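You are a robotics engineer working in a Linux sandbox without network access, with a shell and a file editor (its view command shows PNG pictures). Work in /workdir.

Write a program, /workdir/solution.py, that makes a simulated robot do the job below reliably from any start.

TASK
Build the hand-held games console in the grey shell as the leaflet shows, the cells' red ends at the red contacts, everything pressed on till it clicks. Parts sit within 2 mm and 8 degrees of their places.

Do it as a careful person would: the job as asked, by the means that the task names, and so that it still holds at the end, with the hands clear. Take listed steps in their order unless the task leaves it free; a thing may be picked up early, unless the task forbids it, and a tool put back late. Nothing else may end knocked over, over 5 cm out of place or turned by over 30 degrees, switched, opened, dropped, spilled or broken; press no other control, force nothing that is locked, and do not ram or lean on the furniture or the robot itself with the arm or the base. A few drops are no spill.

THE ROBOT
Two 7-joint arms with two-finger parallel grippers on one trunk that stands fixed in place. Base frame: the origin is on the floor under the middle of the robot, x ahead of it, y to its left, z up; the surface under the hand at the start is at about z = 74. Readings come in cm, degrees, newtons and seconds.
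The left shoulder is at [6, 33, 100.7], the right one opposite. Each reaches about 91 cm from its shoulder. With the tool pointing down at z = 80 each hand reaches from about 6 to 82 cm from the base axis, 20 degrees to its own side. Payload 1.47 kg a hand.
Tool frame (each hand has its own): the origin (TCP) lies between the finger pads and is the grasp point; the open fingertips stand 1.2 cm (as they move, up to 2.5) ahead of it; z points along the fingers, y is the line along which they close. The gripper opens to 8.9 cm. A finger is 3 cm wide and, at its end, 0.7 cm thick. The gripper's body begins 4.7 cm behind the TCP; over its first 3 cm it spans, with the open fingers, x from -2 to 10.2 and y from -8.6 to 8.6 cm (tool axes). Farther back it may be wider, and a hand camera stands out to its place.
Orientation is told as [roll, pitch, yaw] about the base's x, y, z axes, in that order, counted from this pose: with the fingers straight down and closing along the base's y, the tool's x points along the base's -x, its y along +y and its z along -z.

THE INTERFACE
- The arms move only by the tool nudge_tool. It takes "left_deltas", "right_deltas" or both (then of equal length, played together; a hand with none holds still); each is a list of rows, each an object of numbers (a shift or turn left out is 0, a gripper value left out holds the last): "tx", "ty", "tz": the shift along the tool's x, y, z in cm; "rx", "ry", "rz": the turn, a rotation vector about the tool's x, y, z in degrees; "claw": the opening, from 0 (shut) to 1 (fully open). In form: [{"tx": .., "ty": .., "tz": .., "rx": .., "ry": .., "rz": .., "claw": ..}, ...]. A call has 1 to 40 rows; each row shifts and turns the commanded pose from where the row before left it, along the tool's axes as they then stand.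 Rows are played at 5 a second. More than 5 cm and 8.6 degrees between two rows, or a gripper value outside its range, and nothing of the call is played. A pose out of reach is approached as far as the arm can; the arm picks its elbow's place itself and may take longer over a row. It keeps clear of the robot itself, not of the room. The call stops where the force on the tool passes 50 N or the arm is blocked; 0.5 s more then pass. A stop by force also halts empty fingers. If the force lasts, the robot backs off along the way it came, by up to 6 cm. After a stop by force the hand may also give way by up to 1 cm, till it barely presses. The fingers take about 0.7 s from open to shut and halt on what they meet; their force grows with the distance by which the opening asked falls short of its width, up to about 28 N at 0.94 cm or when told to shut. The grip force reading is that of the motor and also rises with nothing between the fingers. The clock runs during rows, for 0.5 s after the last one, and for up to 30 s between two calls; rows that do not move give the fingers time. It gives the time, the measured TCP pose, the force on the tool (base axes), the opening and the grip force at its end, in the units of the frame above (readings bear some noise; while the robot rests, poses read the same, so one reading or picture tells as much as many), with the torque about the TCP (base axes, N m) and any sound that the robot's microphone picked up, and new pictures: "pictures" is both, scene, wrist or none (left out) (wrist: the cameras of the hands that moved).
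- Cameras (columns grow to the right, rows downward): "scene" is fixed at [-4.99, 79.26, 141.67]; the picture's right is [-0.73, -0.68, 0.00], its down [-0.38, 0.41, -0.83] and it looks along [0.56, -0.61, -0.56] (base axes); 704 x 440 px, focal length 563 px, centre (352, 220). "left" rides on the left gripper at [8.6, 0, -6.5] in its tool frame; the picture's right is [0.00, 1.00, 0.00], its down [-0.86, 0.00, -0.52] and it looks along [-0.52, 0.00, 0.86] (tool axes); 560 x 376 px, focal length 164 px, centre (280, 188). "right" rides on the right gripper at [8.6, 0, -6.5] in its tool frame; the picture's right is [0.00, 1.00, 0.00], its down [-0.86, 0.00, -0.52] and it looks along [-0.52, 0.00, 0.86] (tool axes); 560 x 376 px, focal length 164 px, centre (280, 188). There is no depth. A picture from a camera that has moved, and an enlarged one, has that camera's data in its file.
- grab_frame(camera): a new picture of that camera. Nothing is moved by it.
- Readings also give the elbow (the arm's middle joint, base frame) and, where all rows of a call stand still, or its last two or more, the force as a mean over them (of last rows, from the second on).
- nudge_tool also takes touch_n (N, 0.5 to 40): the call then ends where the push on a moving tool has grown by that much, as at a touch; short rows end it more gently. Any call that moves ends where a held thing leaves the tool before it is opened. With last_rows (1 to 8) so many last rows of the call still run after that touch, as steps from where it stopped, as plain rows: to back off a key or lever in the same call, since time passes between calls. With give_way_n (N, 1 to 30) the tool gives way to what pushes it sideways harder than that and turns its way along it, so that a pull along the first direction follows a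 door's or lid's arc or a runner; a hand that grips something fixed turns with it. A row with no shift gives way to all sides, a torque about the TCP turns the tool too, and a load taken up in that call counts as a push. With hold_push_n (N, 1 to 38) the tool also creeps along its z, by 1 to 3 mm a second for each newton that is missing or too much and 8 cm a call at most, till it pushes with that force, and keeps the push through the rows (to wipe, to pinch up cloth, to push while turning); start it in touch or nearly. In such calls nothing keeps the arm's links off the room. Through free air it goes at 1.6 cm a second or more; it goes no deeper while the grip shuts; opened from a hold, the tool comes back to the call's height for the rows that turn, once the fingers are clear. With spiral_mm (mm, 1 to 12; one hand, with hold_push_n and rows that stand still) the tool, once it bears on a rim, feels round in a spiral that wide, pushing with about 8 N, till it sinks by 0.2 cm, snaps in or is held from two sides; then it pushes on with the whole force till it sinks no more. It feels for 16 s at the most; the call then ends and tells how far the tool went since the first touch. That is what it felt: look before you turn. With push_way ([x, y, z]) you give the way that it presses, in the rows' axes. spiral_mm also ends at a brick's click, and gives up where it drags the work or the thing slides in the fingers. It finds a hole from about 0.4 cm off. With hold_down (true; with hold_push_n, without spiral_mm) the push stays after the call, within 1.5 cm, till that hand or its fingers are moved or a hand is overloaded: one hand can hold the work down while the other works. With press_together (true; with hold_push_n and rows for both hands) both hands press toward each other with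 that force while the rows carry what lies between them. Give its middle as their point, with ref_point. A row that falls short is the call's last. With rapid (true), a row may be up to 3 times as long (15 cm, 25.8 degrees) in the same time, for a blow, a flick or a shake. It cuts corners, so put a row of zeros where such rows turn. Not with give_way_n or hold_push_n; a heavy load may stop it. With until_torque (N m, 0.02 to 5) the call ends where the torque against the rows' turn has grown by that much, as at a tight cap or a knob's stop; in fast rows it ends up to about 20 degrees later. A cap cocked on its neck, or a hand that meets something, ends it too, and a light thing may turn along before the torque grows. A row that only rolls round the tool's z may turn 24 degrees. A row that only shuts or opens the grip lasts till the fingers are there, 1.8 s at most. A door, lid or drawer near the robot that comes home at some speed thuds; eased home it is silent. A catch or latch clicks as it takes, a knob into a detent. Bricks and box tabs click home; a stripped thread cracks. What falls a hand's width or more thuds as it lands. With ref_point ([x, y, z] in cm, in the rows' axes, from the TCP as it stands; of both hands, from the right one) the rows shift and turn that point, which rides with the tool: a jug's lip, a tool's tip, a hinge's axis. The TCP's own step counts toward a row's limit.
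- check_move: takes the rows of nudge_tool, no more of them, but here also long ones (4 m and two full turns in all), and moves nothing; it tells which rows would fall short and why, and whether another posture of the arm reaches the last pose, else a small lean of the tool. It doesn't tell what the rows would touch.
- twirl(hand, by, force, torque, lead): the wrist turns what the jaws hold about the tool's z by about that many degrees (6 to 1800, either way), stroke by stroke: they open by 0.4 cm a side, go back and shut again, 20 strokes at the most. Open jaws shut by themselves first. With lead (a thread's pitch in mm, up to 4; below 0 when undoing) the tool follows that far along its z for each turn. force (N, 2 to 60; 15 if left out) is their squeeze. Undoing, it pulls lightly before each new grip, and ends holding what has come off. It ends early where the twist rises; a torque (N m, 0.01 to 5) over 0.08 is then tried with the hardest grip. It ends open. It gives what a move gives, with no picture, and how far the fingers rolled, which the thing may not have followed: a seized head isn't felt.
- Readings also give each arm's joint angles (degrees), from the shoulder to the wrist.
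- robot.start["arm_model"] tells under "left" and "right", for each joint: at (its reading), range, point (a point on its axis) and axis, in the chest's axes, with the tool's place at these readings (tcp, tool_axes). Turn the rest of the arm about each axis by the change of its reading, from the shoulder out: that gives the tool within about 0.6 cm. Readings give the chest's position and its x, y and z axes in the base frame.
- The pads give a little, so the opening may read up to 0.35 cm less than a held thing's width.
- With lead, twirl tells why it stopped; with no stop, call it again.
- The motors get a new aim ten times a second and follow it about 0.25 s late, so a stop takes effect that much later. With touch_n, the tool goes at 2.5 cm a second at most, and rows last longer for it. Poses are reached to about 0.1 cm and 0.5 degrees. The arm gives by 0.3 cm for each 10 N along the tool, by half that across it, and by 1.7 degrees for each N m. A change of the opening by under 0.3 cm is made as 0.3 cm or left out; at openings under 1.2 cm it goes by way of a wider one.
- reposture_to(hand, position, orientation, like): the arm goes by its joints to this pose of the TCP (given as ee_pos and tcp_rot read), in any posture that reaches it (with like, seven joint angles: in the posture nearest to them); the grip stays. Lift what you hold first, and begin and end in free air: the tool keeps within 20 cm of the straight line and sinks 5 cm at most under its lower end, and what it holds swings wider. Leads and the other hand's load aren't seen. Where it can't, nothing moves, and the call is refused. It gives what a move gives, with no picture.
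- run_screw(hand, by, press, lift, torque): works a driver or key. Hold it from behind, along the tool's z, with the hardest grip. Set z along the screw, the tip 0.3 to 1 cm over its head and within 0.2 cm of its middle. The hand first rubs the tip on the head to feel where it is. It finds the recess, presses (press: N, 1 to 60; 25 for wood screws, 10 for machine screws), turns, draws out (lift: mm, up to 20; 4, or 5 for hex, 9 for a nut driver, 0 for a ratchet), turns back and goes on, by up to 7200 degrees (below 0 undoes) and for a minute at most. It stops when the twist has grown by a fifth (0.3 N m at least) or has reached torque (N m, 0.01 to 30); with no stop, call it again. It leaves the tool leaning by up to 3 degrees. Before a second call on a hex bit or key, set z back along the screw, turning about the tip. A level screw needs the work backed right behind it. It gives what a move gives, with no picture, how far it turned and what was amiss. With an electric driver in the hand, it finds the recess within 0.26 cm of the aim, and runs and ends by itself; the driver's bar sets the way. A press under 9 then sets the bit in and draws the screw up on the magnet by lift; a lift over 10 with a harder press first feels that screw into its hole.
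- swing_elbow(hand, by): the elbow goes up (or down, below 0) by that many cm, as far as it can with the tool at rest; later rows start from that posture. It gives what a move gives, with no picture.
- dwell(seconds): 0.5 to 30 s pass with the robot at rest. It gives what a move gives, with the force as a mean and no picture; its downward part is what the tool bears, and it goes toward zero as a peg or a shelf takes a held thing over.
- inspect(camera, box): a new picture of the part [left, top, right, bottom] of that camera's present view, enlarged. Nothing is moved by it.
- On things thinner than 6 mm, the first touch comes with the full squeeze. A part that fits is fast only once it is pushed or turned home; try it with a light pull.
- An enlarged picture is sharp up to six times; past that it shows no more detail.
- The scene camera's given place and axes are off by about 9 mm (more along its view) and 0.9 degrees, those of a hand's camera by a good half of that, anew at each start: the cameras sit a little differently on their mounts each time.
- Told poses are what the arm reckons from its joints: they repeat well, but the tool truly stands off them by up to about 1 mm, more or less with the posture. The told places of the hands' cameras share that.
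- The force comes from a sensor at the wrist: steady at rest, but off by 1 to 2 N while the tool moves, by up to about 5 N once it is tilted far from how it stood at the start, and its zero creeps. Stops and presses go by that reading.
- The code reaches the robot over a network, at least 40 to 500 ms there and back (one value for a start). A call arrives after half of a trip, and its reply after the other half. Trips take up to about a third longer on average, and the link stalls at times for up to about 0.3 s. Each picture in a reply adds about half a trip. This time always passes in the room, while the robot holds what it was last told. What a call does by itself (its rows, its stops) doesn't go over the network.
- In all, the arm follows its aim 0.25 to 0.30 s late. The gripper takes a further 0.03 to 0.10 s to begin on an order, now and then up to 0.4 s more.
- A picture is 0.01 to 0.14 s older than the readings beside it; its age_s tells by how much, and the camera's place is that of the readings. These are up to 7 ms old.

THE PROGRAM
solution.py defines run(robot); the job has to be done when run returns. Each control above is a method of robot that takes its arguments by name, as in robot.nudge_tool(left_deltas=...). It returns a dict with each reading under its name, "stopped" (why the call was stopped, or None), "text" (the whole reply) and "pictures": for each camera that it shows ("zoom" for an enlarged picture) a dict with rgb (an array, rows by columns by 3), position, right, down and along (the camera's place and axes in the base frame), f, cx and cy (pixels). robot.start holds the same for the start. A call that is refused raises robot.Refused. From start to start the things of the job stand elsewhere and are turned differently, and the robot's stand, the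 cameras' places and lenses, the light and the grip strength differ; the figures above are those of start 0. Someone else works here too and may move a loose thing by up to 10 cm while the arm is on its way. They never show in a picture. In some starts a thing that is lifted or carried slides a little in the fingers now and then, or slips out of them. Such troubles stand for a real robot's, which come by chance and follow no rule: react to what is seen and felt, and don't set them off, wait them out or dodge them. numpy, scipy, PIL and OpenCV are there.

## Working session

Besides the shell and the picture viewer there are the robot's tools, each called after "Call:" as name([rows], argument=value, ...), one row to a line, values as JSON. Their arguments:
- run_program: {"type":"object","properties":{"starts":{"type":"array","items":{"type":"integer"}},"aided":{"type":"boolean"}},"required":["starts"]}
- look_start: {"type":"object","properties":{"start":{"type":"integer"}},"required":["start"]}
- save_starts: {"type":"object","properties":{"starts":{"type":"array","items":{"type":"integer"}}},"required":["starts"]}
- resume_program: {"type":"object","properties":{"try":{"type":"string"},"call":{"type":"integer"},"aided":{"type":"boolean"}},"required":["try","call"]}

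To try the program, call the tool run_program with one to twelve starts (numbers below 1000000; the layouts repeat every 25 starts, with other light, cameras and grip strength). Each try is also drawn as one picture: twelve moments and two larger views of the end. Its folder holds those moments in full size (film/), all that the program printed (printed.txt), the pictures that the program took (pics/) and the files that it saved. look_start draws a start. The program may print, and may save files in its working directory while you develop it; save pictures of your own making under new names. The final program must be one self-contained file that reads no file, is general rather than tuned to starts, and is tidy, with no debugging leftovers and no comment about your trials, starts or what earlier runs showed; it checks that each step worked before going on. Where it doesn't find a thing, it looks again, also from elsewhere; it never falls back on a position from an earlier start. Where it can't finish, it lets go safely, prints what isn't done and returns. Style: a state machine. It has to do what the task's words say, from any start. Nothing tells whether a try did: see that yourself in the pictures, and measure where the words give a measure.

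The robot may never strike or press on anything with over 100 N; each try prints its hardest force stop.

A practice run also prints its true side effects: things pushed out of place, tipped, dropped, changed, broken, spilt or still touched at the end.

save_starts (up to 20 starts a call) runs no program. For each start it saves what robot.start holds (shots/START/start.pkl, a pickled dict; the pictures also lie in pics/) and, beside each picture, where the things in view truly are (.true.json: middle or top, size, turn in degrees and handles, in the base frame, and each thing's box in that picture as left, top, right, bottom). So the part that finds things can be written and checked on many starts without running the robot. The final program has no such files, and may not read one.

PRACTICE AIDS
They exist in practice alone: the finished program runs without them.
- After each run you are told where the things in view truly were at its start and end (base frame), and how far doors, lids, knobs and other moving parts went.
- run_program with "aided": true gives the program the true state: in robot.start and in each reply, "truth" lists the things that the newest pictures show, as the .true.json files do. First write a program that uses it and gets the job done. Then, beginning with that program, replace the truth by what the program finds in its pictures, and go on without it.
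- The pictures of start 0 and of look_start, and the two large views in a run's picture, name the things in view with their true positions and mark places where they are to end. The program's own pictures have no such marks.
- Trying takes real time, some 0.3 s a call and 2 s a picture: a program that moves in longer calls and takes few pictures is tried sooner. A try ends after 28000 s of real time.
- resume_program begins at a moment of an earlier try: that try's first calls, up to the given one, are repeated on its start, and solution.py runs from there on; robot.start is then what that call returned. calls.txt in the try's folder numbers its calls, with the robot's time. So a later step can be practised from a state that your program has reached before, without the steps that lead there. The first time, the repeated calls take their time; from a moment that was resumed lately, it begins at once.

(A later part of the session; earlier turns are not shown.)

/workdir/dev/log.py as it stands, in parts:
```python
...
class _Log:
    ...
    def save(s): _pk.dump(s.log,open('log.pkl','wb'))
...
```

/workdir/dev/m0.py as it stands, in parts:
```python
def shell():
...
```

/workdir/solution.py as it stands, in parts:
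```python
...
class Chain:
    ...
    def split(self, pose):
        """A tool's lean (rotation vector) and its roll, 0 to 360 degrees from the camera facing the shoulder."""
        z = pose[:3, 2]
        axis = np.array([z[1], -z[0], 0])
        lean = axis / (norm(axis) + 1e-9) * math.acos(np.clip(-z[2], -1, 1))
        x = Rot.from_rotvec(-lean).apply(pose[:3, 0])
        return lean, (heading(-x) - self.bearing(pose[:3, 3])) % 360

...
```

Call:
run_program(starts=[75,78,82,83,84,85,86,87,88,89,90,91], aided=false)

```text
start 75: the program ran to its end; ended at 780 s after 424 calls; force stops 0; side effects: none; picture: runs/033_start75/film.png
truly, at the start (base frame, cm): grey console shell middle [62.2, 6.1, 75.4], turned -177.0 degrees; green main board middle [67.1, 35.7, 74.4], turned 126.0 degrees; white key board middle [55.3, 18.8, 75.3], turned 46.0 degrees; purple key board middle [41.7, -28.9, 75.3], turned 150.0 degrees; teal lithium cell middle [38.3, 40.5, 74.9], turned -76.0 degrees; teal lithium cell middle [38.5, 33.7, 74.9], turned 102.0 degrees; blue computer module middle [61.0, -20.4, 74.7], turned -119.0 degrees; black direction pad middle [66.6, 48.5, 74.9], turned -106.0 degrees; red button middle [46.5, -9.5, 74.7], turned 127.0 degrees; yellow button middle [58.5, -28.2, 74.7], turned -147.0 degrees; orange grip cover middle [51.8, 52.1, 75.0], turned 19.0 degrees; cream grip cover middle [69.3, -33.7, 75.0], turned 134.0 degrees; black screen cover middle [71.8, -12.1, 75.0], turned -124.0 degrees; grey thumb cap middle [36.0, 3.3, 74.8], turned -1.0 degrees; grey thumb cap middle [43.2, 7.2, 74.8], turned -162.0 degrees; cream cell rest middle [53.8, 37.0, 74.5], turned -90.0 degrees
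truly, at the end (base frame, cm): grey console shell middle [52.5, -1.4, 75.4], turned 179.0 degrees; green main board middle [52.4, -3.1, 76.7], turned 179.0 degrees; white key board middle [60.9, -1.6, 77.6], turned 179.0 degrees; purple key board middle [44.0, -1.3, 77.6], turned 179.0 degrees; teal lithium cell middle [61.0, -1.6, 75.2], turned 179.0 degrees; teal lithium cell middle [44.0, -1.3, 75.2], turned 179.0 degrees; blue computer module middle [52.4, -3.1, 77.2], turned 179.0 degrees; black direction pad middle [61.0, 0.0, 77.7], turned 179.0 degrees; red button middle [43.1, -0.6, 77.7], turned -21.0 degrees; yellow button middle [44.9, 0.8, 77.7], turned -23.0 degrees; orange grip cover middle [61.0, -1.6, 77.3], turned 179.0 degrees; cream grip cover middle [44.0, -1.3, 77.3], turned 179.0 degrees; black screen cover middle [52.4, -3.1, 77.3], turned 179.0 degrees; grey thumb cap middle [60.9, -3.8, 79.1], turned -63.0 degrees; grey thumb cap middle [43.9, -3.5, 79.1], turned -147.0 degrees; cream cell rest middle [53.8, 37.0, 74.5], turned -90.0 degrees
The console is built.

start 78: the program ran to its end; ended at 876 s after 519 calls; force stops 0; side effects: none; picture: runs/033_start78/film.png
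truly, at the start (base frame, cm): grey console shell middle [65.4, 12.3, 75.4], turned -1.0 degrees; green main board middle [67.9, 54.5, 74.4], turned -85.0 degrees; white key board middle [75.2, 26.4, 75.3], turned -159.0 degrees; purple key board middle [45.1, 4.1, 75.3], turned -20.0 degrees; teal lithium cell middle [56.1, 56.6, 74.9], turned -109.0 degrees; teal lithium cell middle [41.6, 35.2, 74.9], turned -170.0 degrees; blue computer module middle [73.8, -26.8, 74.7], turned 175.0 degrees; black direction pad middle [75.4, 44.1, 74.9], turned -49.0 degrees; red button middle [48.9, -14.9, 74.7], turned -4.0 degrees; yellow button middle [80.2, -0.6, 74.7], turned 34.0 degrees; orange grip cover middle [47.9, 23.6, 75.0], turned -162.0 degrees; cream grip cover middle [56.2, -15.9, 75.0], turned -174.0 degrees; black screen cover middle [56.9, -2.8, 75.0], turned -108.0 degrees; grey thumb cap middle [84.6, 42.1, 74.8], turned -147.0 degrees; grey thumb cap middle [78.1, -16.2, 74.8], turned 140.0 degrees; cream cell rest middle [58.8, 42.0, 74.5], turned -90.0 degrees
truly, at the end (base frame, cm): grey console shell middle [34.8, 2.4, 75.4], turned 80.0 degrees; green main board middle [33.2, 2.8, 76.7], turned 80.0 degrees; white key board middle [33.3, -6.0, 77.6], turned 80.0 degrees; purple key board middle [36.4, 10.8, 77.6], turned 80.0 degrees; teal lithium cell middle [36.3, 10.8, 75.2], turned 80.0 degrees; teal lithium cell middle [33.3, -5.9, 75.2], turned 80.0 degrees; blue computer module middle [33.2, 2.8, 77.2], turned 80.0 degrees; black direction pad middle [34.9, -6.3, 77.7], turned -100.0 degrees; red button middle [37.2, 11.6, 77.7], turned 49.0 degrees; yellow button middle [38.3, 9.6, 77.7], turned 61.0 degrees; orange grip cover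 middle [33.3, -5.9, 77.3], turned 80.0 degrees; cream grip cover middle [36.3, 10.8, 77.3], turned 80.0 degrees; black screen cover middle [33.2, 2.7, 77.3], turned -100.0 degrees; grey thumb cap middle [34.2, 11.2, 79.1], turned 83.0 degrees; grey thumb cap middle [31.1, -5.6, 79.1], turned 24.0 degrees
The console is built.

start 82: the program ran to its end; ended at 660 s after 418 calls; force stops 0; side effects: none; picture: runs/033_start82/film.png
truly, at the start (base frame, cm): grey console shell middle [50.0, 5.3, 75.4], turned 150.0 degrees; green main board middle [73.4, 20.2, 74.4], turned -65.0 degrees; white key board middle [62.4, 23.2, 75.3], turned 13.0 degrees; purple key board middle [84.0, -18.7, 75.3], turned 143.0 degrees; teal lithium cell middle [34.0, 38.2, 74.9], turned 104.0 degrees; teal lithium cell middle [50.0, 23.0, 74.9], turned 35.0 degrees; blue computer module middle [50.9, -21.8, 74.7], turned -21.0 degrees; black direction pad middle [75.9, 46.7, 74.9], turned -166.0 degrees; red button middle [47.1, -15.8, 74.7], turned 146.0 degrees; yellow button middle [66.2, 3.8, 74.7], turned 137.0 degrees; orange grip cover middle [63.7, 38.1, 75.0], turned -25.0 degrees; cream grip cover middle [68.5, -18.1, 75.0], turned 27.0 degrees; black screen cover middle [72.9, -3.5, 75.0], turned -95.0 degrees; grey thumb cap middle [53.5, 34.2, 74.8], turned 164.0 degrees; grey thumb cap middle [60.8, -9.6, 74.8], turned -163.0 degrees; cream cell rest middle [53.8, 42.0, 74.5], turned -90.0 degrees
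truly, at the end (base frame, cm): grey console shell middle [42.9, 3.5, 75.4], turned 168.0 degrees; green main board middle [42.6, 1.8, 76.7], turned 168.0 degrees; white key board middle [51.2, 1.7, 77.6], turned 168.0 degrees; purple key board middle [34.6, 5.2, 77.6], turned 168.0 degrees; teal lithium cell middle [34.6, 5.2, 75.2], turned 169.0 degrees; teal lithium cell middle [51.3, 1.7, 75.2], turned 168.0 degrees; blue computer module middle [42.6, 1.8, 77.2], turned 168.0 degrees; black direction pad middle [51.5, 3.2, 77.7], turned 169.0 degrees; red button middle [33.9, 6.1, 77.7], turned -18.0 degrees; yellow button middle [35.9, 7.1, 77.7], turned -19.0 degrees; orange grip cover middle [51.3, 1.7, 77.3], turned 169.0 degrees; cream grip cover middle [34.6, 5.2, 77.3], turned 168.0 degrees; black screen cover middle [42.6, 1.8, 77.3], turned -12.0 degrees; grey thumb cap middle [34.2, 3.0, 79.1], turned 168.0 degrees; grey thumb cap middle [50.8, -0.5, 79.1], turned -144.0 degrees
The console is built.

start 83: the program ran to its end; ended at 694 s after 440 calls; force stops 0; side effects: none; picture: runs/033_start83/film.png
truly, at the start (base frame, cm): grey console shell middle [61.2, 6.6, 75.4], turned -89.0 degrees; green main board middle [66.6, 25.5, 74.4], turned -51.0 degrees; white key board middle [73.5, 7.4, 75.3], turned -15.0 degrees; purple key board middle [44.9, -10.7, 75.3], turned -138.0 degrees; teal lithium cell middle [58.2, 42.3, 75.3], turned -90.0 degrees; teal lithium cell middle [53.5, 27.1, 74.9], turned 146.0 degrees; blue computer module middle [66.8, -10.3, 74.7], turned 160.0 degrees; black direction pad middle [39.6, 25.6, 74.9], turned -94.0 degrees; red button middle [47.4, 8.7, 74.7], turned -146.0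 degrees; yellow button middle [52.8, 15.7, 74.7], turned -127.0 degrees; orange grip cover middle [84.1, 39.8, 75.0], turned -48.0 degrees; cream grip cover middle [63.6, -27.2, 75.0], turned 135.0 degrees; black screen cover middle [47.2, -27.8, 75.0], turned -141.0 degrees; grey thumb cap middle [73.2, -5.3, 74.8], turned -7.0 degrees; grey thumb cap middle [80.8, -17.4, 74.8], turned -68.0 degrees; cream cell rest middle [58.2, 40.1, 74.5], turned -90.0 degrees
truly, at the end (base frame, cm): grey console shell middle [44.0, 0.3, 75.4], turned -10.0 degrees; green main board middle [44.2, 1.9, 76.7], turned -9.0 degrees; white key board middle [35.6, 1.7, 77.6], turned -10.0 degrees; purple key board middle [52.3, -1.2, 77.6], turned -10.0 degrees; teal lithium cell middle [52.3, -1.2, 75.2], turned -10.0 degrees; teal lithium cell middle [35.6, 1.7, 75.2], turned -10.0 degrees; blue computer module middle [44.2, 1.9, 77.2], turned -9.0 degrees; black direction pad middle [35.3, 0.1, 77.7], turned -100.0 degrees; red button middle [53.1, -2.0, 77.7], turned 36.0 degrees; yellow button middle [51.1, -3.1, 77.7], turned 36.0 degrees; orange grip cover middle [35.6, 1.7, 77.3], turned -10.0 degrees; cream grip cover middle [52.3, -1.2, 77.3], turned -10.0 degrees; black screen cover middle [44.2, 1.9, 77.3], turned 171.0 degrees; grey thumb cap middle [36.0, 3.8, 79.1], turned 89.0 degrees; grey thumb cap middle [52.7, 1.0, 79.1], turned -138.0 degrees
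The console is built.

start 84: the program ran to its end; ended at 725 s after 470 calls; force stops 0; side effects: none; picture: runs/033_start84/film.png
truly, at the start (base frame, cm): grey console shell middle [67.9, 13.0, 75.4], turned -89.0 degrees; green main board middle [56.8, 11.7, 74.4], turned -79.0 degrees; white key board middle [72.8, 32.6, 75.3], turned 80.0 degrees; purple key board middle [47.4, 24.2, 75.3], turned -109.0 degrees; teal lithium cell middle [45.4, 37.5, 74.9], turned 17.0 degrees; teal lithium cell middle [68.3, 42.3, 74.9], turned 173.0 degrees; blue computer module middle [45.6, -8.0, 74.7], turned -71.0 degrees; black direction pad middle [72.7, 51.5, 74.9], turned -87.0 degrees; red button middle [65.2, -9.6, 74.7], turned -91.0 degrees; yellow button middle [57.6, -13.1, 74.7], turned 64.0 degrees; orange grip cover middle [90.0, 42.3, 75.0], turned -68.0 degrees; cream grip cover middle [78.2, 11.2, 75.0], turned 11.0 degrees; black screen cover middle [73.3, -7.4, 75.0], turned -61.0 degrees; grey thumb cap middle [61.2, 28.2, 74.8], turned 140.0 degrees; grey thumb cap middle [78.3, 21.0, 74.8], turned -137.0 degrees; cream cell rest middle [58.8, 42.0, 74.5], turned -90.0 degrees
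truly, at the end (base frame, cm): grey console shell middle [41.3, 3.4, 75.4], turned 4.0 degrees; green main board middle [41.2, 5.1, 76.7], turned 3.0 degrees; white key board middle [32.7, 2.9, 77.6], turned 4.0 degrees; purple key board middle [49.7, 4.0, 77.6], turned 4.0 degrees; teal lithium cell middle [32.8, 2.9, 75.2], turned 4.0 degrees; teal lithium cell middle [49.7, 3.9, 75.2], turned 4.0 degrees; blue computer module middle [41.2, 5.1, 77.2], turned 3.0 degrees; black direction pad middle [32.8, 1.3, 77.7], turned -176.0 degrees; red button middle [50.6, 3.3, 77.7], turned 150.0 degrees; yellow button middle [48.9, 1.8, 77.7], turned 122.0 degrees; orange grip cover middle [32.8, 2.9, 77.3], turned 3.0 degrees; cream grip cover middle [49.7, 3.9, 77.3], turned 4.0 degrees; black screen cover middle [41.2, 5.1, 77.3], turned -176.0 degrees; grey thumb cap middle [32.6, 5.1, 79.1], turned 99.0 degrees; grey thumb cap middle [49.6, 6.2, 79.1], turned -74.0 degrees
The console is built.

start 85: the program ran to its end; ended at 812 s after 475 calls; force stops 0; side effects: none; picture: runs/033_start85/film.png
truly, at the start (base frame, cm): grey console shell middle [59.7, 14.9, 75.4], turned -124.0 degrees; green main board middle [77.8, 31.6, 74.4], turned -75.0 degrees; white key board middle [68.3, 46.0, 75.3], turned 11.0 degrees; purple key board middle [42.8, 0.7, 75.3], turned 34.0 degrees; teal lithium cell middle [57.9, 56.6, 74.9], turned 70.0 degrees; teal lithium cell middle [57.1, 39.2, 75.3], turned -127.0 degrees; blue computer module middle [48.1, -20.9, 74.7], turned 42.0 degrees; black direction pad middle [38.9, 30.5, 74.9], turned 106.0 degrees; red button middle [61.8, -9.7, 74.7], turned -24.0 degrees; yellow button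 middle [69.3, -9.4, 74.7], turned -161.0 degrees; orange grip cover middle [79.0, 56.0, 75.0], turned -93.0 degrees; cream grip cover middle [80.6, -23.7, 75.0], turned 19.0 degrees; black screen cover middle [76.1, 18.7, 75.0], turned -99.0 degrees; grey thumb cap middle [75.7, 9.7, 74.8], turned 46.0 degrees; grey thumb cap middle [60.8, -5.5, 74.8], turned 161.0 degrees; cream cell rest middle [58.4, 41.0, 74.5], turned -127.0 degrees
truly, at the end (base frame, cm): grey console shell middle [42.6, 14.2, 75.4], turned -171.0 degrees; green main board middle [42.9, 12.6, 76.7], turned -170.0 degrees; white key board middle [51.0, 15.6, 77.6], turned -171.0 degrees; purple key board middle [34.3, 12.8, 77.6], turned -170.0 degrees; teal lithium cell middle [34.3, 12.8, 75.2], turned -171.0 degrees; teal lithium cell middle [51.0, 15.6, 75.2], turned -170.0 degrees; blue computer module middle [42.9, 12.6, 77.2], turned -170.0 degrees; black direction pad middle [50.7, 17.2, 77.7], turned 100.0 degrees; red button middle [33.3, 13.4, 77.7], turned 130.0 degrees; yellow button middle [34.8, 15.0, 77.7], turned 128.0 degrees; orange grip cover middle [51.0, 15.6, 77.3], turned -170.0 degrees; cream grip cover middle [34.2, 12.8, 77.3], turned -170.0 degrees; black screen cover middle [42.9, 12.5, 77.3], turned 9.0 degrees; grey thumb cap middle [34.6, 10.7, 79.1], turned -49.0 degrees; grey thumb cap middle [51.3, 13.4, 79.1], turned 155.0 degrees
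The console is built.

start 86: the program ran to its end; ended at 821 s after 471 calls; force stops 0; side effects: none; picture: runs/033_start86/film.png
truly, at the start (base frame, cm): grey console shell middle [57.8, 14.6, 75.4], turned -130.0 degrees; green main board middle [69.8, 40.6, 74.4], turned -122.0 degrees; white key board middle [56.8, 31.6, 75.3], turned -95.0 degrees; purple key board middle [66.1, -7.0, 75.3], turned -180.0 degrees; teal lithium cell middle [57.1, 54.3, 74.9], turned 97.0 degrees; teal lithium cell middle [39.9, 30.4, 74.9], turned 39.0 degrees; blue computer module middle [52.7, -1.9, 74.7], turned 16.0 degrees; black direction pad middle [73.0, 56.8, 74.9], turned 15.0 degrees; red button middle [83.5, -21.4, 74.7], turned 154.0 degrees; yellow button middle [71.2, 8.5, 74.7], turned 167.0 degrees; orange grip cover middle [85.8, 45.9, 75.0], turned -119.0 degrees; cream grip cover middle [52.3, -22.4, 75.0], turned -66.0 degrees; black screen cover middle [66.5, -24.2, 75.0], turned -48.0 degrees; grey thumb cap middle [41.4, 9.8, 74.8], turned 81.0 degrees; grey thumb cap middle [57.8, -13.2, 74.8], turned -126.0 degrees
truly, at the end (base frame, cm): grey console shell middle [56.9, 10.6, 75.4], turned -47.0 degrees; green main board middle [58.2, 11.7, 76.7], turned -47.0 degrees; white key board middle [51.1, 16.8, 77.6], turned -47.0 degrees; purple key board middle [62.6, 4.4, 77.6], turned -47.0 degrees; teal lithium cell middle [51.1, 16.9, 75.2], turned -48.0 degrees; teal lithium cell middle [62.7, 4.4, 75.2], turned -48.0 degrees; blue computer module middle [58.2, 11.7, 77.2], turned -47.0 degrees; black direction pad middle [49.9, 15.8, 77.7], turned -47.0 degrees; yellow button middle [60.5, 3.6, 77.7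], turned 9.0 degrees; orange grip cover middle [51.1, 16.9, 77.3], turned -47.0 degrees; cream grip cover middle [62.7, 4.4, 77.3], turned -48.0 degrees; black screen cover middle [58.2, 11.8, 77.3], turned -47.0 degrees; grey thumb cap middle [52.7, 18.3, 79.1], turned 94.0 degrees; grey thumb cap middle [64.2, 5.9, 79.1], turned -114.0 degrees
The console is built.

start 87: the program ran to its end; ended at 633 s after 413 calls; force stops 0; side effects: none; picture: runs/033_start87/film.png
truly, at the start (base frame, cm): grey console shell middle [61.8, 8.0, 75.4], turned -90.0 degrees; green main board middle [71.6, 22.3, 74.4], turned 100.0 degrees; white key board middle [57.5, 26.9, 75.3], turned 92.0 degrees; purple key board middle [30.1, -6.4, 75.3], turned 142.0 degrees; teal lithium cell middle [61.8, 42.2, 74.9], turned 73.0 degrees; teal lithium cell middle [47.8, 48.1, 74.9], turned -160.0 degrees; blue computer module middle [54.1, -17.8, 74.7], turned -52.0 degrees; black direction pad middle [74.3, 11.9, 74.9], turned -124.0 degrees; red button middle [58.9, -11.0, 74.7], turned 149.0 degrees; yellow button middle [50.7, 2.7, 74.7], turned 0.0 degrees; orange grip cover middle [48.5, 17.3, 75.0], turned 57.0 degrees; cream grip cover middle [67.9, -26.4, 75.0], turned 172.0 degrees; black screen cover middle [73.4, 1.5, 75.0], turned 108.0 degrees; grey thumb cap middle [65.5, 29.5, 74.8], turned 32.0 degrees; grey thumb cap middle [41.3, 0.5, 74.8], turned 53.0 degrees; cream cell rest middle [53.8, 37.0, 74.5], turned -90.0 degrees
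truly, at the end (base frame, cm): grey console shell middle [37.1, 7.5, 75.4], turned 2.0 degrees; green main board middle [37.0, 9.1, 76.7], turned 2.0 degrees; white key board middle [28.6, 7.2, 77.6], turned 2.0 degrees; purple key board middle [45.5, 7.8, 77.6], turned 2.0 degrees; teal lithium cell middle [28.6, 7.1, 75.2], turned 2.0 degrees; teal lithium cell middle [45.6, 7.8, 75.2], turned 3.0 degrees; blue computer module middle [37.0, 9.1, 77.2], turned 2.0 degrees; black direction pad middle [28.6, 5.6, 77.7], turned 2.0 degrees; red button middle [46.4, 7.1, 77.7], turned 84.0 degrees; yellow button middle [44.7, 5.6, 77.7], turned 137.0 degrees; orange grip cover middle [28.6, 7.1, 77.3], turned 2.0 degrees; cream grip cover middle [45.6, 7.8, 77.3], turned 2.0 degrees; black screen cover middle [37.0, 9.1, 77.3], turned 2.0 degrees; grey thumb cap middle [28.5, 9.4, 79.1], turned -10.0 degrees; grey thumb cap middle [45.4, 10.0, 79.1], turned 100.0 degrees; cream cell rest middle [53.8, 37.0, 74.5], turned -90.0 degrees
The console is built.

start 88: the program ran to its end; ended at 594 s after 405 calls; force stops 0; side effects: none; picture: runs/033_start88/film.png
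truly, at the start (base frame, cm): grey console shell middle [61.1, 7.7, 75.4], turned 0.0 degrees; green main board middle [62.9, 20.6, 74.4], turned -89.0 degrees; white key board middle [52.3, 20.5, 75.3], turned 87.0 degrees; purple key board middle [53.7, -30.4, 75.3], turned -77.0 degrees; teal lithium cell middle [53.3, 31.8, 75.3], turned -82.0 degrees; teal lithium cell middle [30.2, 25.1, 74.9], turned 90.0 degrees; blue computer module middle [43.9, 24.6, 74.7], turned 161.0 degrees; black direction pad middle [63.8, 35.1, 74.9], turned -45.0 degrees; red button middle [62.1, -33.9, 74.7], turned -90.0 degrees; yellow button middle [51.1, -6.1, 74.7], turned -158.0 degrees; orange grip cover middle [84.3, 44.7, 75.0], turned 114.0 degrees; cream grip cover middle [72.8, -17.3, 75.0], turned -99.0 degrees; black screen cover middle [70.7, -5.7, 75.0], turned -101.0 degrees; grey thumb cap middle [57.8, -3.2, 74.8], turned 91.0 degrees; grey thumb cap middle [59.0, -8.3, 74.8], turned 168.0 degrees; cream cell rest middle [53.7, 29.6, 74.5], turned -82.0 degrees
truly, at the end (base frame, cm): grey console shell middle [43.2, 3.6, 75.4], turned 1.0 degrees; green main board middle [43.2, 5.4, 76.7], turned 0.0 degrees; white key board middle [34.7, 3.5, 77.6], turned 0.0 degrees; purple key board middle [51.7, 3.7, 77.6], turned 1.0 degrees; teal lithium cell middle [51.7, 3.7, 75.2], turned 1.0 degrees; teal lithium cell middle [34.7, 3.6, 75.2], turned 0.0 degrees; blue computer module middle [43.2, 5.4, 77.2], turned 0.0 degrees; black direction pad middle [34.8, 1.9, 77.7], turned -90.0 degrees; red button middle [52.6, 3.0, 77.7], turned 115.0 degrees; yellow button middle [50.8, 1.6, 77.7], turned 45.0 degrees; orange grip cover middle [34.7, 3.6, 77.3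], turned 0.0 degrees; cream grip cover middle [51.7, 3.7, 77.3], turned 0.0 degrees; black screen cover middle [43.2, 5.3, 77.3], turned 1.0 degrees; grey thumb cap middle [51.7, 5.9, 79.1], turned 91.0 degrees; grey thumb cap middle [34.7, 5.7, 79.1], turned -177.0 degrees; cream cell rest middle [53.7, 29.6, 74.5], turned -82.0 degrees
The console is built.

start 89: the program ran to its end; ended at 567 s after 381 calls; force stops 0; side effects: none; picture: runs/033_start89/film.png
truly, at the start (base frame, cm): grey console shell middle [61.8, 12.6, 75.4], turned -92.0 degrees; green main board middle [51.8, 21.0, 74.4], turned -85.0 degrees; white key board middle [40.5, 22.9, 75.3], turned -116.0 degrees; purple key board middle [72.3, -19.6, 75.3], turned 66.0 degrees; teal lithium cell middle [42.0, 42.6, 74.9], turned 62.0 degrees; teal lithium cell middle [51.9, 37.0, 75.3], turned -106.0 degrees; blue computer module middle [51.5, 9.5, 74.7], turned -137.0 degrees; black direction pad middle [72.4, 24.8, 74.9], turned -135.0 degrees; red button middle [52.9, 0.9, 74.7], turned -15.0 degrees; yellow button middle [45.8, 11.0, 74.7], turned -66.0 degrees; orange grip cover middle [72.4, 54.8, 75.0], turned 107.0 degrees; cream grip cover middle [45.1, -8.7, 75.0], turned -95.0 degrees; black screen cover middle [67.5, -7.0, 75.0], turned 55.0 degrees; grey thumb cap middle [52.5, 31.1, 74.8], turned 28.0 degrees; grey thumb cap middle [71.2, 7.1, 74.8], turned 43.0 degrees; cream cell rest middle [52.5, 39.1, 74.5], turned -106.0 degrees
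truly, at the end (base frame, cm): grey console shell middle [34.3, 4.9, 75.4], turned -102.0 degrees; green main board middle [36.0, 4.6, 76.7], turned -102.0 degrees; white key board middle [36.0, 13.3, 77.6], turned -101.0 degrees; purple key board middle [32.6, -3.3, 77.6], turned -102.0 degrees; teal lithium cell middle [32.6, -3.4, 75.2], turned -101.0 degrees; teal lithium cell middle [36.0, 13.3, 75.2], turned -101.0 degrees; blue computer module middle [36.0, 4.6, 77.2], turned -102.0 degrees; black direction pad middle [34.4, 13.6, 77.7], turned 169.0 degrees; red button middle [31.7, -4.1, 77.7], turned 80.0 degrees; yellow button middle [30.7, -2.0, 77.7], turned -120.0 degrees; orange grip cover middle [36.0, 13.3, 77.3], turned -102.0 degrees; cream grip cover middle [32.6, -3.4, 77.3], turned -102.0 degrees; black screen cover middle [36.0, 4.6, 77.3], turned 78.0 degrees; grey thumb cap middle [38.2, 12.8, 79.1], turned -59.0 degrees; grey thumb cap middle [34.7, -3.8, 79.1], turned 16.0 degrees; cream cell rest middle [52.5, 39.1, 74.5], turned -106.0 degrees
The console is built.

start 90: the program ran to its end; ended at 660 s after 413 calls; force stops 0; side effects: none; picture: runs/033_start90/film.png
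truly, at the start (base frame, cm): grey console shell middle [64.7, 13.1, 75.4], turned -87.0 degrees; green main board middle [82.1, 34.6, 74.4], turned -50.0 degrees; white key board middle [66.3, 47.3, 75.3], turned 127.0 degrees; purple key board middle [52.8, 6.4, 75.3], turned 55.0 degrees; teal lithium cell middle [63.7, 36.3, 75.3], turned -124.0 degrees; teal lithium cell middle [44.0, 37.4, 74.9], turned 147.0 degrees; blue computer module middle [39.1, 0.6, 74.7], turned 3.0 degrees; black direction pad middle [73.9, 12.7, 74.9], turned -151.0 degrees; red button middle [74.1, 5.3, 74.7], turned -33.0 degrees; yellow button middle [47.5, -12.7, 74.7], turned 145.0 degrees; orange grip cover middle [76.2, 50.7, 75.0], turned 169.0 degrees; cream grip cover middle [53.6, -4.6, 75.0], turned -9.0 degrees; black screen cover middle [68.8, -15.3, 75.0], turned -77.0 degrees; grey thumb cap middle [53.0, 36.2, 74.8], turned -14.0 degrees; grey thumb cap middle [46.9, 15.2, 74.8], turned -17.0 degrees; cream cell rest middle [62.4, 34.5, 74.5], turned -124.0 degrees
truly, at the end (base frame, cm): grey console shell middle [29.5, 3.6, 75.4], turned -89.0 degrees; green main board middle [31.2, 3.6, 76.7], turned -89.0 degrees; white key board middle [29.3, 12.0, 77.6], turned -89.0 degrees; purple key board middle [29.7, -4.9, 77.6], turned -89.0 degrees; teal lithium cell middle [29.4, 12.1, 75.2], turned -89.0 degrees; teal lithium cell middle [29.7, -4.9, 75.2], turned -88.0 degrees; blue computer module middle [31.2, 3.6, 77.2], turned -89.0 degrees; black direction pad middle [27.7, 12.0, 77.7], turned -178.0 degrees; red button middle [29.0, -5.8, 77.7], turned -18.0 degrees; yellow button middle [27.6, -4.0, 77.7], turned 0.0 degrees; orange grip cover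 middle [29.4, 12.1, 77.3], turned -88.0 degrees; cream grip cover middle [29.7, -4.9, 77.3], turned -89.0 degrees; black screen cover middle [31.2, 3.6, 77.3], turned -89.0 degrees; grey thumb cap middle [31.9, -4.9, 79.1], turned -72.0 degrees; grey thumb cap middle [31.5, 12.1, 79.1], turned -31.0 degrees; cream cell rest middle [62.5, 34.5, 74.5], turned -124.0 degrees
The console is built.

start 91: the program ran to its end; ended at 649 s after 401 calls; force stops 0; side effects: none; picture: runs/033_start91/film.png
truly, at the start (base frame, cm): grey console shell middle [66.4, 11.6, 75.4], turned -93.0 degrees; green main board middle [76.7, 23.4, 74.4], turned 92.0 degrees; white key board middle [70.6, 39.4, 75.3], turned -55.0 degrees; purple key board middle [87.6, -18.1, 75.3], turned 42.0 degrees; teal lithium cell middle [60.9, 48.2, 74.9], turned -96.0 degrees; teal lithium cell middle [55.7, 28.7, 75.3], turned -86.0 degrees; blue computer module middle [70.0, -23.1, 74.7], turned 64.0 degrees; black direction pad middle [48.7, 19.1, 74.9], turned -57.0 degrees; red button middle [54.8, 10.5, 74.7], turned 20.0 degrees; yellow button middle [47.9, 12.7, 74.7], turned -75.0 degrees; orange grip cover middle [37.7, 22.6, 75.0], turned -161.0 degrees; cream grip cover middle [60.3, -22.9, 75.0], turned -153.0 degrees; black screen cover middle [67.9, -8.2, 75.0], turned 2.0 degrees; grey thumb cap middle [52.4, -7.3, 74.8], turned 107.0 degrees; grey thumb cap middle [35.8, -6.9, 74.8], turned -2.0 degrees; cream cell rest middle [55.5, 30.8, 74.5], turned -86.0 degrees
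truly, at the end (base frame, cm): grey console shell middle [43.6, 3.1, 75.4], turned -11.0 degrees; green main board middle [44.0, 4.7, 76.7], turned -11.0 degrees; white key board middle [35.3, 4.6, 77.6], turned -11.0 degrees; purple key board middle [51.9, 1.5, 77.6], turned -10.0 degrees; teal lithium cell middle [52.0, 1.6, 75.2], turned -10.0 degrees; teal lithium cell middle [35.3, 4.7, 75.2], turned -11.0 degrees; blue computer module middle [44.0, 4.7, 77.2], turned -11.0 degrees; black direction pad middle [35.0, 3.0, 77.7], turned -101.0 degrees; red button middle [52.7, 0.7, 77.7], turned -86.0 degrees; yellow button middle [50.7, -0.4, 77.7], turned -131.0 degrees; orange grip cover middle [35.3, 4.7, 77.3], turned -11.0 degrees; cream grip cover middle [52.0, 1.6, 77.3], turned -11.0 degrees; black screen cover middle [43.9, 4.8, 77.3], turned -10.0 degrees; grey thumb cap middle [52.3, 3.7, 79.1], turned 110.0 degrees; grey thumb cap middle [35.7, 6.8, 79.1], turned 3.0 degrees; cream cell rest middle [55.5, 30.9, 74.5], turned -86.0 degrees
The console is built.
```

View /workdir/runs/033_start86/film.png

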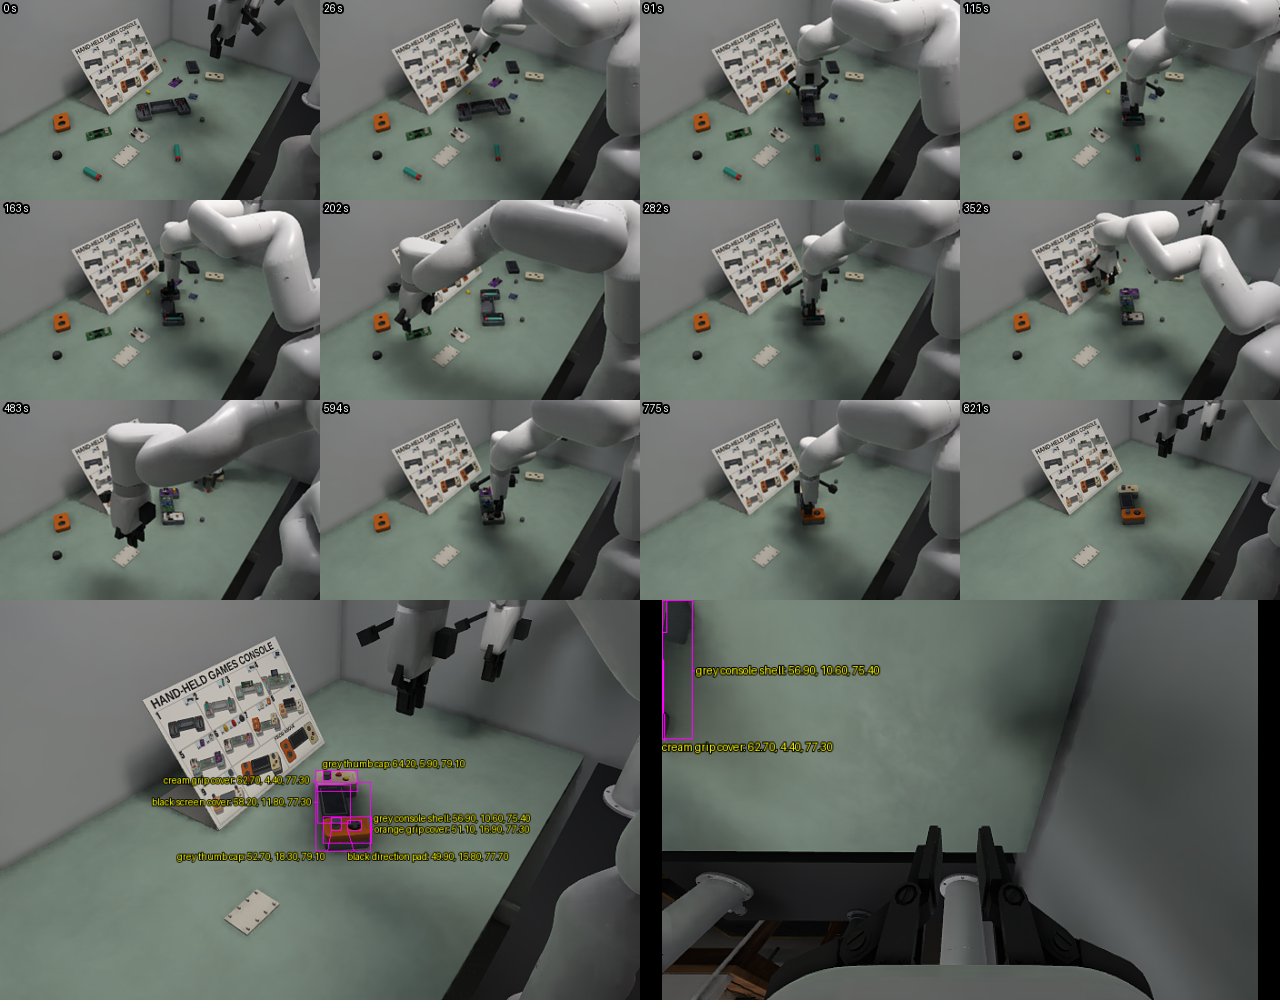

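```bash
cd /workdir; ls runs/033_start86 runs/033_start86/film; ls runs/033_start86/pics | tail -5; tail -5 runs/033_start86/calls.txt; for s in 75 78 82 83 84 85 86 87 88 89 90 91; do echo $s $(grep -c -i snap runs/033_start$s/calls.txt) $(grep -c -i "left the tool" runs/033_start$s/calls.txt) $(grep -c -i "thud" runs/033_start$s/calls.txt); done
```

```text
runs/033_start86:
calls.txt
film
film.png
pics
printed.txt
solution.py

runs/033_start86/film:
00_0s.png
01_26s.png
02_91s.png
03_115s.png
04_163s.png
05_202s.png
06_282s.png
07_352s.png
08_483s.png
09_594s.png
10_775s.png
11_821s.png
502_zoom.png
509_zoom.json
509_zoom.png
511_zoom.json
511_zoom.png
467 812.2 s nudge_tool
468 813.5 s nudge_tool
469 815.5 s nudge_tool
470 818.1 s reposture_to
471 821.0 s reposture_to
75 0 0 0
78 0 0 0
82 0 0 0
83 0 0 0
84 0 0 0
85 0 0 0
86 0 0 0
87 0 0 0
88 0 0 0
89 0 0 0
90 0 0 0
91 0 0 0
```

```bash
cd /workdir && ls runs/033_start86/pics/*.png | tail -14 && python - <<'E'
from PIL import Image
import glob
a=Image.open('runs/033_start86/film/11_821s.png').convert('RGB'); print(a.size)
w,h=a.size
c=a.crop((int(w*0.46),int(h*0.39),int(w*0.62),int(h*0.66))).resize((560,590),Image.LANCZOS)
fs=sorted(glob.glob('runs/033_start86/pics/*.png'))[-8:]
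M=Image.new('RGB',(560+4*260,590))
M.paste(c,(0,0))
for i,f in enumerate(fs):
    im=Image.open(f).convert('RGB'); im.thumbnail((260,290)); M.paste(im,(560+260*(i%4),295*(i//4)))
M.save('v/e86.png')
E
```

```text
runs/033_start86/pics/421_zoom.png
runs/033_start86/pics/423_zoom.png
runs/033_start86/pics/437_zoom.png
runs/033_start86/pics/444_zoom.png
runs/033_start86/pics/446_zoom.png
runs/033_start86/pics/458_zoom.png
runs/033_start86/pics/465_zoom.png
runs/033_start86/pics/467_zoom.png
runs/033_start86/pics/481_zoom.png
runs/033_start86/pics/488_zoom.png
runs/033_start86/pics/490_zoom.png
runs/033_start86/pics/502_zoom.png
runs/033_start86/pics/509_zoom.png
runs/033_start86/pics/511_zoom.png
(640, 400)
```

View /workdir/v/e86.png

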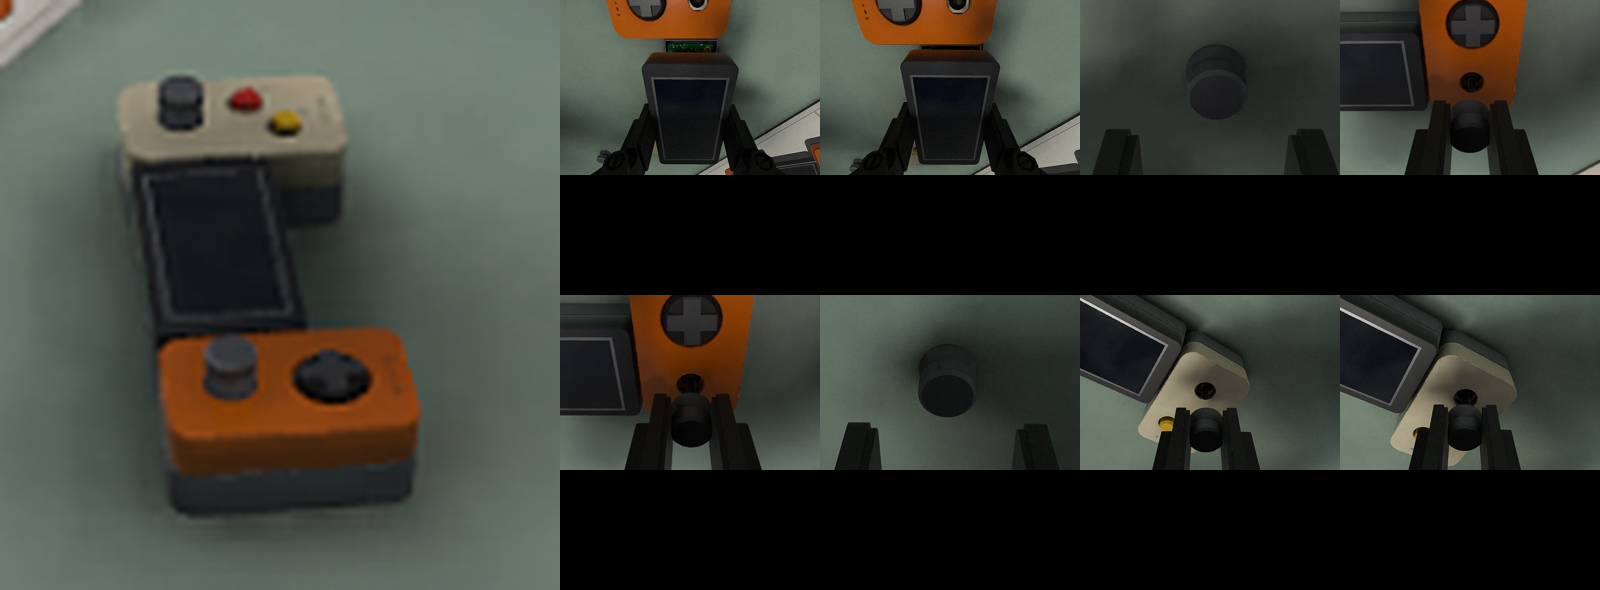

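```bash
cd /workdir && cat > dev/chk033.py <<'E'
import numpy as np
# shell(x,y,turn), main, white, purple, cell, cell, module, pad, red, yellow, orange, cream, screen, cap, cap
D={75:"52.5 -1.4 179|52.4 -3.1|60.9 -1.6|44.0 -1.3|61.0 -1.6|44.0 -1.3|52.4 -3.1|61.0 0.0|43.1 -0.6|44.9 0.8|61.0 -1.6|44.0 -1.3|52.4 -3.1|60.9 -3.8|43.9 -3.5",
78:"34.8 2.4 80|33.2 2.8|33.3 -6.0|36.4 10.8|36.3 10.8|33.3 -5.9|33.2 2.8|34.9 -6.3|37.2 11.6|38.3 9.6|33.3 -5.9|36.3 10.8|33.2 2.7|34.2 11.2|31.1 -5.6",
82:"42.9 3.5 168|42.6 1.8|51.2 1.7|34.6 5.2|34.6 5.2|51.3 1.7|42.6 1.8|51.5 3.2|33.9 6.1|35.9 7.1|51.3 1.7|34.6 5.2|42.6 1.8|34.2 3.0|50.8 -0.5",
83:"44.0 0.3 -10|44.2 1.9|35.6 1.7|52.3 -1.2|52.3 -1.2|35.6 1.7|44.2 1.9|35.3 0.1|53.1 -2.0|51.1 -3.1|35.6 1.7|52.3 -1.2|44.2 1.9|36.0 3.8|52.7 1.0",
84:"41.3 3.4 4|41.2 5.1|32.7 2.9|49.7 4.0|32.8 2.9|49.7 3.9|41.2 5.1|32.8 1.3|50.6 3.3|48.9 1.8|32.8 2.9|49.7 3.9|41.2 5.1|32.6 5.1|49.6 6.2",
85:"42.6 14.2 -171|42.9 12.6|51.0 15.6|34.3 12.8|34.3 12.8|51.0 15.6|42.9 12.6|50.7 17.2|33.3 13.4|34.8 15.0|51.0 15.6|34.2 12.8|42.9 12.5|34.6 10.7|51.3 13.4",
86:"56.9 10.6 -47|58.2 11.7|51.1 16.8|62.6 4.4|51.1 16.9|62.7 4.4|58.2 11.7|49.9 15.8|nan nan|60.5 3.6|51.1 16.9|62.7 4.4|58.2 11.8|52.7 18.3|64.2 5.9",
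87:"37.1 7.5 2|37.0 9.1|28.6 7.2|45.5 7.8|28.6 7.1|45.6 7.8|37.0 9.1|28.6 5.6|46.4 7.1|44.7 5.6|28.6 7.1|45.6 7.8|37.0 9.1|28.5 9.4|45.4 10.0",
88:"43.2 3.6 1|43.2 5.4|34.7 3.5|51.7 3.7|51.7 3.7|34.7 3.6|43.2 5.4|34.8 1.9|52.6 3.0|50.8 1.6|34.7 3.6|51.7 3.7|43.2 5.3|51.7 5.9|34.7 5.7",
89:"34.3 4.9 -102|36.0 4.6|36.0 13.3|32.6 -3.3|32.6 -3.4|36.0 13.3|36.0 4.6|34.4 13.6|31.7 -4.1|30.7 -2.0|36.0 13.3|32.6 -3.4|36.0 4.6|38.2 12.8|34.7 -3.8",
90:"29.5 3.6 -89|31.2 3.6|29.3 12.0|29.7 -4.9|29.4 12.1|29.7 -4.9|31.2 3.6|27.7 12.0|29.0 -5.8|27.6 -4.0|29.4 12.1|29.7 -4.9|31.2 3.6|31.9 -4.9|31.5 12.1",
91:"43.6 3.1 -11|44.0 4.7|35.3 4.6|51.9 1.5|52.0 1.6|35.3 4.7|44.0 4.7|35.0 3.0|52.7 0.7|50.7 -0.4|35.3 4.7|52.0 1.6|43.9 4.8|52.3 3.7|35.7 6.8"}
N="main white purple cell cell module pad red yellow orange cream screen cap cap".split()
S=dict(main=[(0,1.7)],white=[(-8.5,0)],purple=[(8.5,0)],cell=[(-8.5,0),(8.5,0)],module=[(0,1.7)],pad=[(-8.5,-1.6)],red=[(9.4,-.7)],yellow=[(7.6,-2.1)],orange=[(-8.5,0)],cream=[(8.5,0)],screen=[(0,1.7)],cap=[(-8.5,2.2),(8.5,2.2)])
for s,t in D.items():
    r=[list(map(float,x.split())) for x in t.split('|')]
    best=None
    for d in np.linspace(-.5,.5,21):
        a=np.radians(r[0][2]+d); R=np.array([[np.cos(a),np.sin(a)],[-np.sin(a),np.cos(a)]])
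        e=[min(np.linalg.norm(R@(np.array(p)-r[0][:2])-q) for q in S[n]) for n,p in zip(N,r[1:])]
        if best is None or np.nansum(np.square(e))<np.nansum(np.square(best)): best=e
    print(s,'worst %.1f mm'%(10*np.nanmax(best)),N[int(np.nanargmax(best))])
E
python dev/chk033.py; python - <<'E'
from PIL import Image, ImageDraw
import glob, numpy as np, cv2
M=Image.new('RGB',(4*380,3*330))
for i,s in enumerate([75,78,82,83,84,85,86,87,88,89,90,91]):
    a=Image.open(sorted(glob.glob(f'/workdir/runs/033_start{s}/film/11_*'))[0]).convert('RGB')
    p=np.array(a).astype(float); m=((p[...,0]>1.7*p[...,1])&(p[...,1]>1.8*p[...,2])&(p[...,0]>70)).astype('u1')
    n,l,st,c=cv2.connectedComponentsWithStats(m); k=1+st[1:,4].argmax(); x,y=c[k]
    b=a.crop((int(x-76),int(y-76),int(x+76),int(y+56))).resize((380,330),Image.LANCZOS)
    ImageDraw.Draw(b).text((4,4),str(s),fill='yellow'); M.paste(b,(380*(i%4),330*(i//4)))
M.save('/workdir/v/e033.png')
E
cmp solution.py runs/033_start75/solution.py && echo same; cat runs/033_start*/printed.txt
```

```text
75 worst 1.1 mm white
78 worst 1.2 mm yellow
82 worst 1.2 mm cap
83 worst 1.2 mm main
84 worst 1.3 mm red
85 worst 1.0 mm red
86 worst 1.0 mm cap
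87 worst 1.3 mm red
88 worst 1.0 mm main
89 worst 1.3 mm purple
90 worst 1.0 mm white
91 worst 1.1 mm main
same
The console is built.
The console is built.
The console is built.
The console is built.
The console is built.
The console is built.
The console is built.
The console is built.
The console is built.
The console is built.
The console is built.
The console is built.
```

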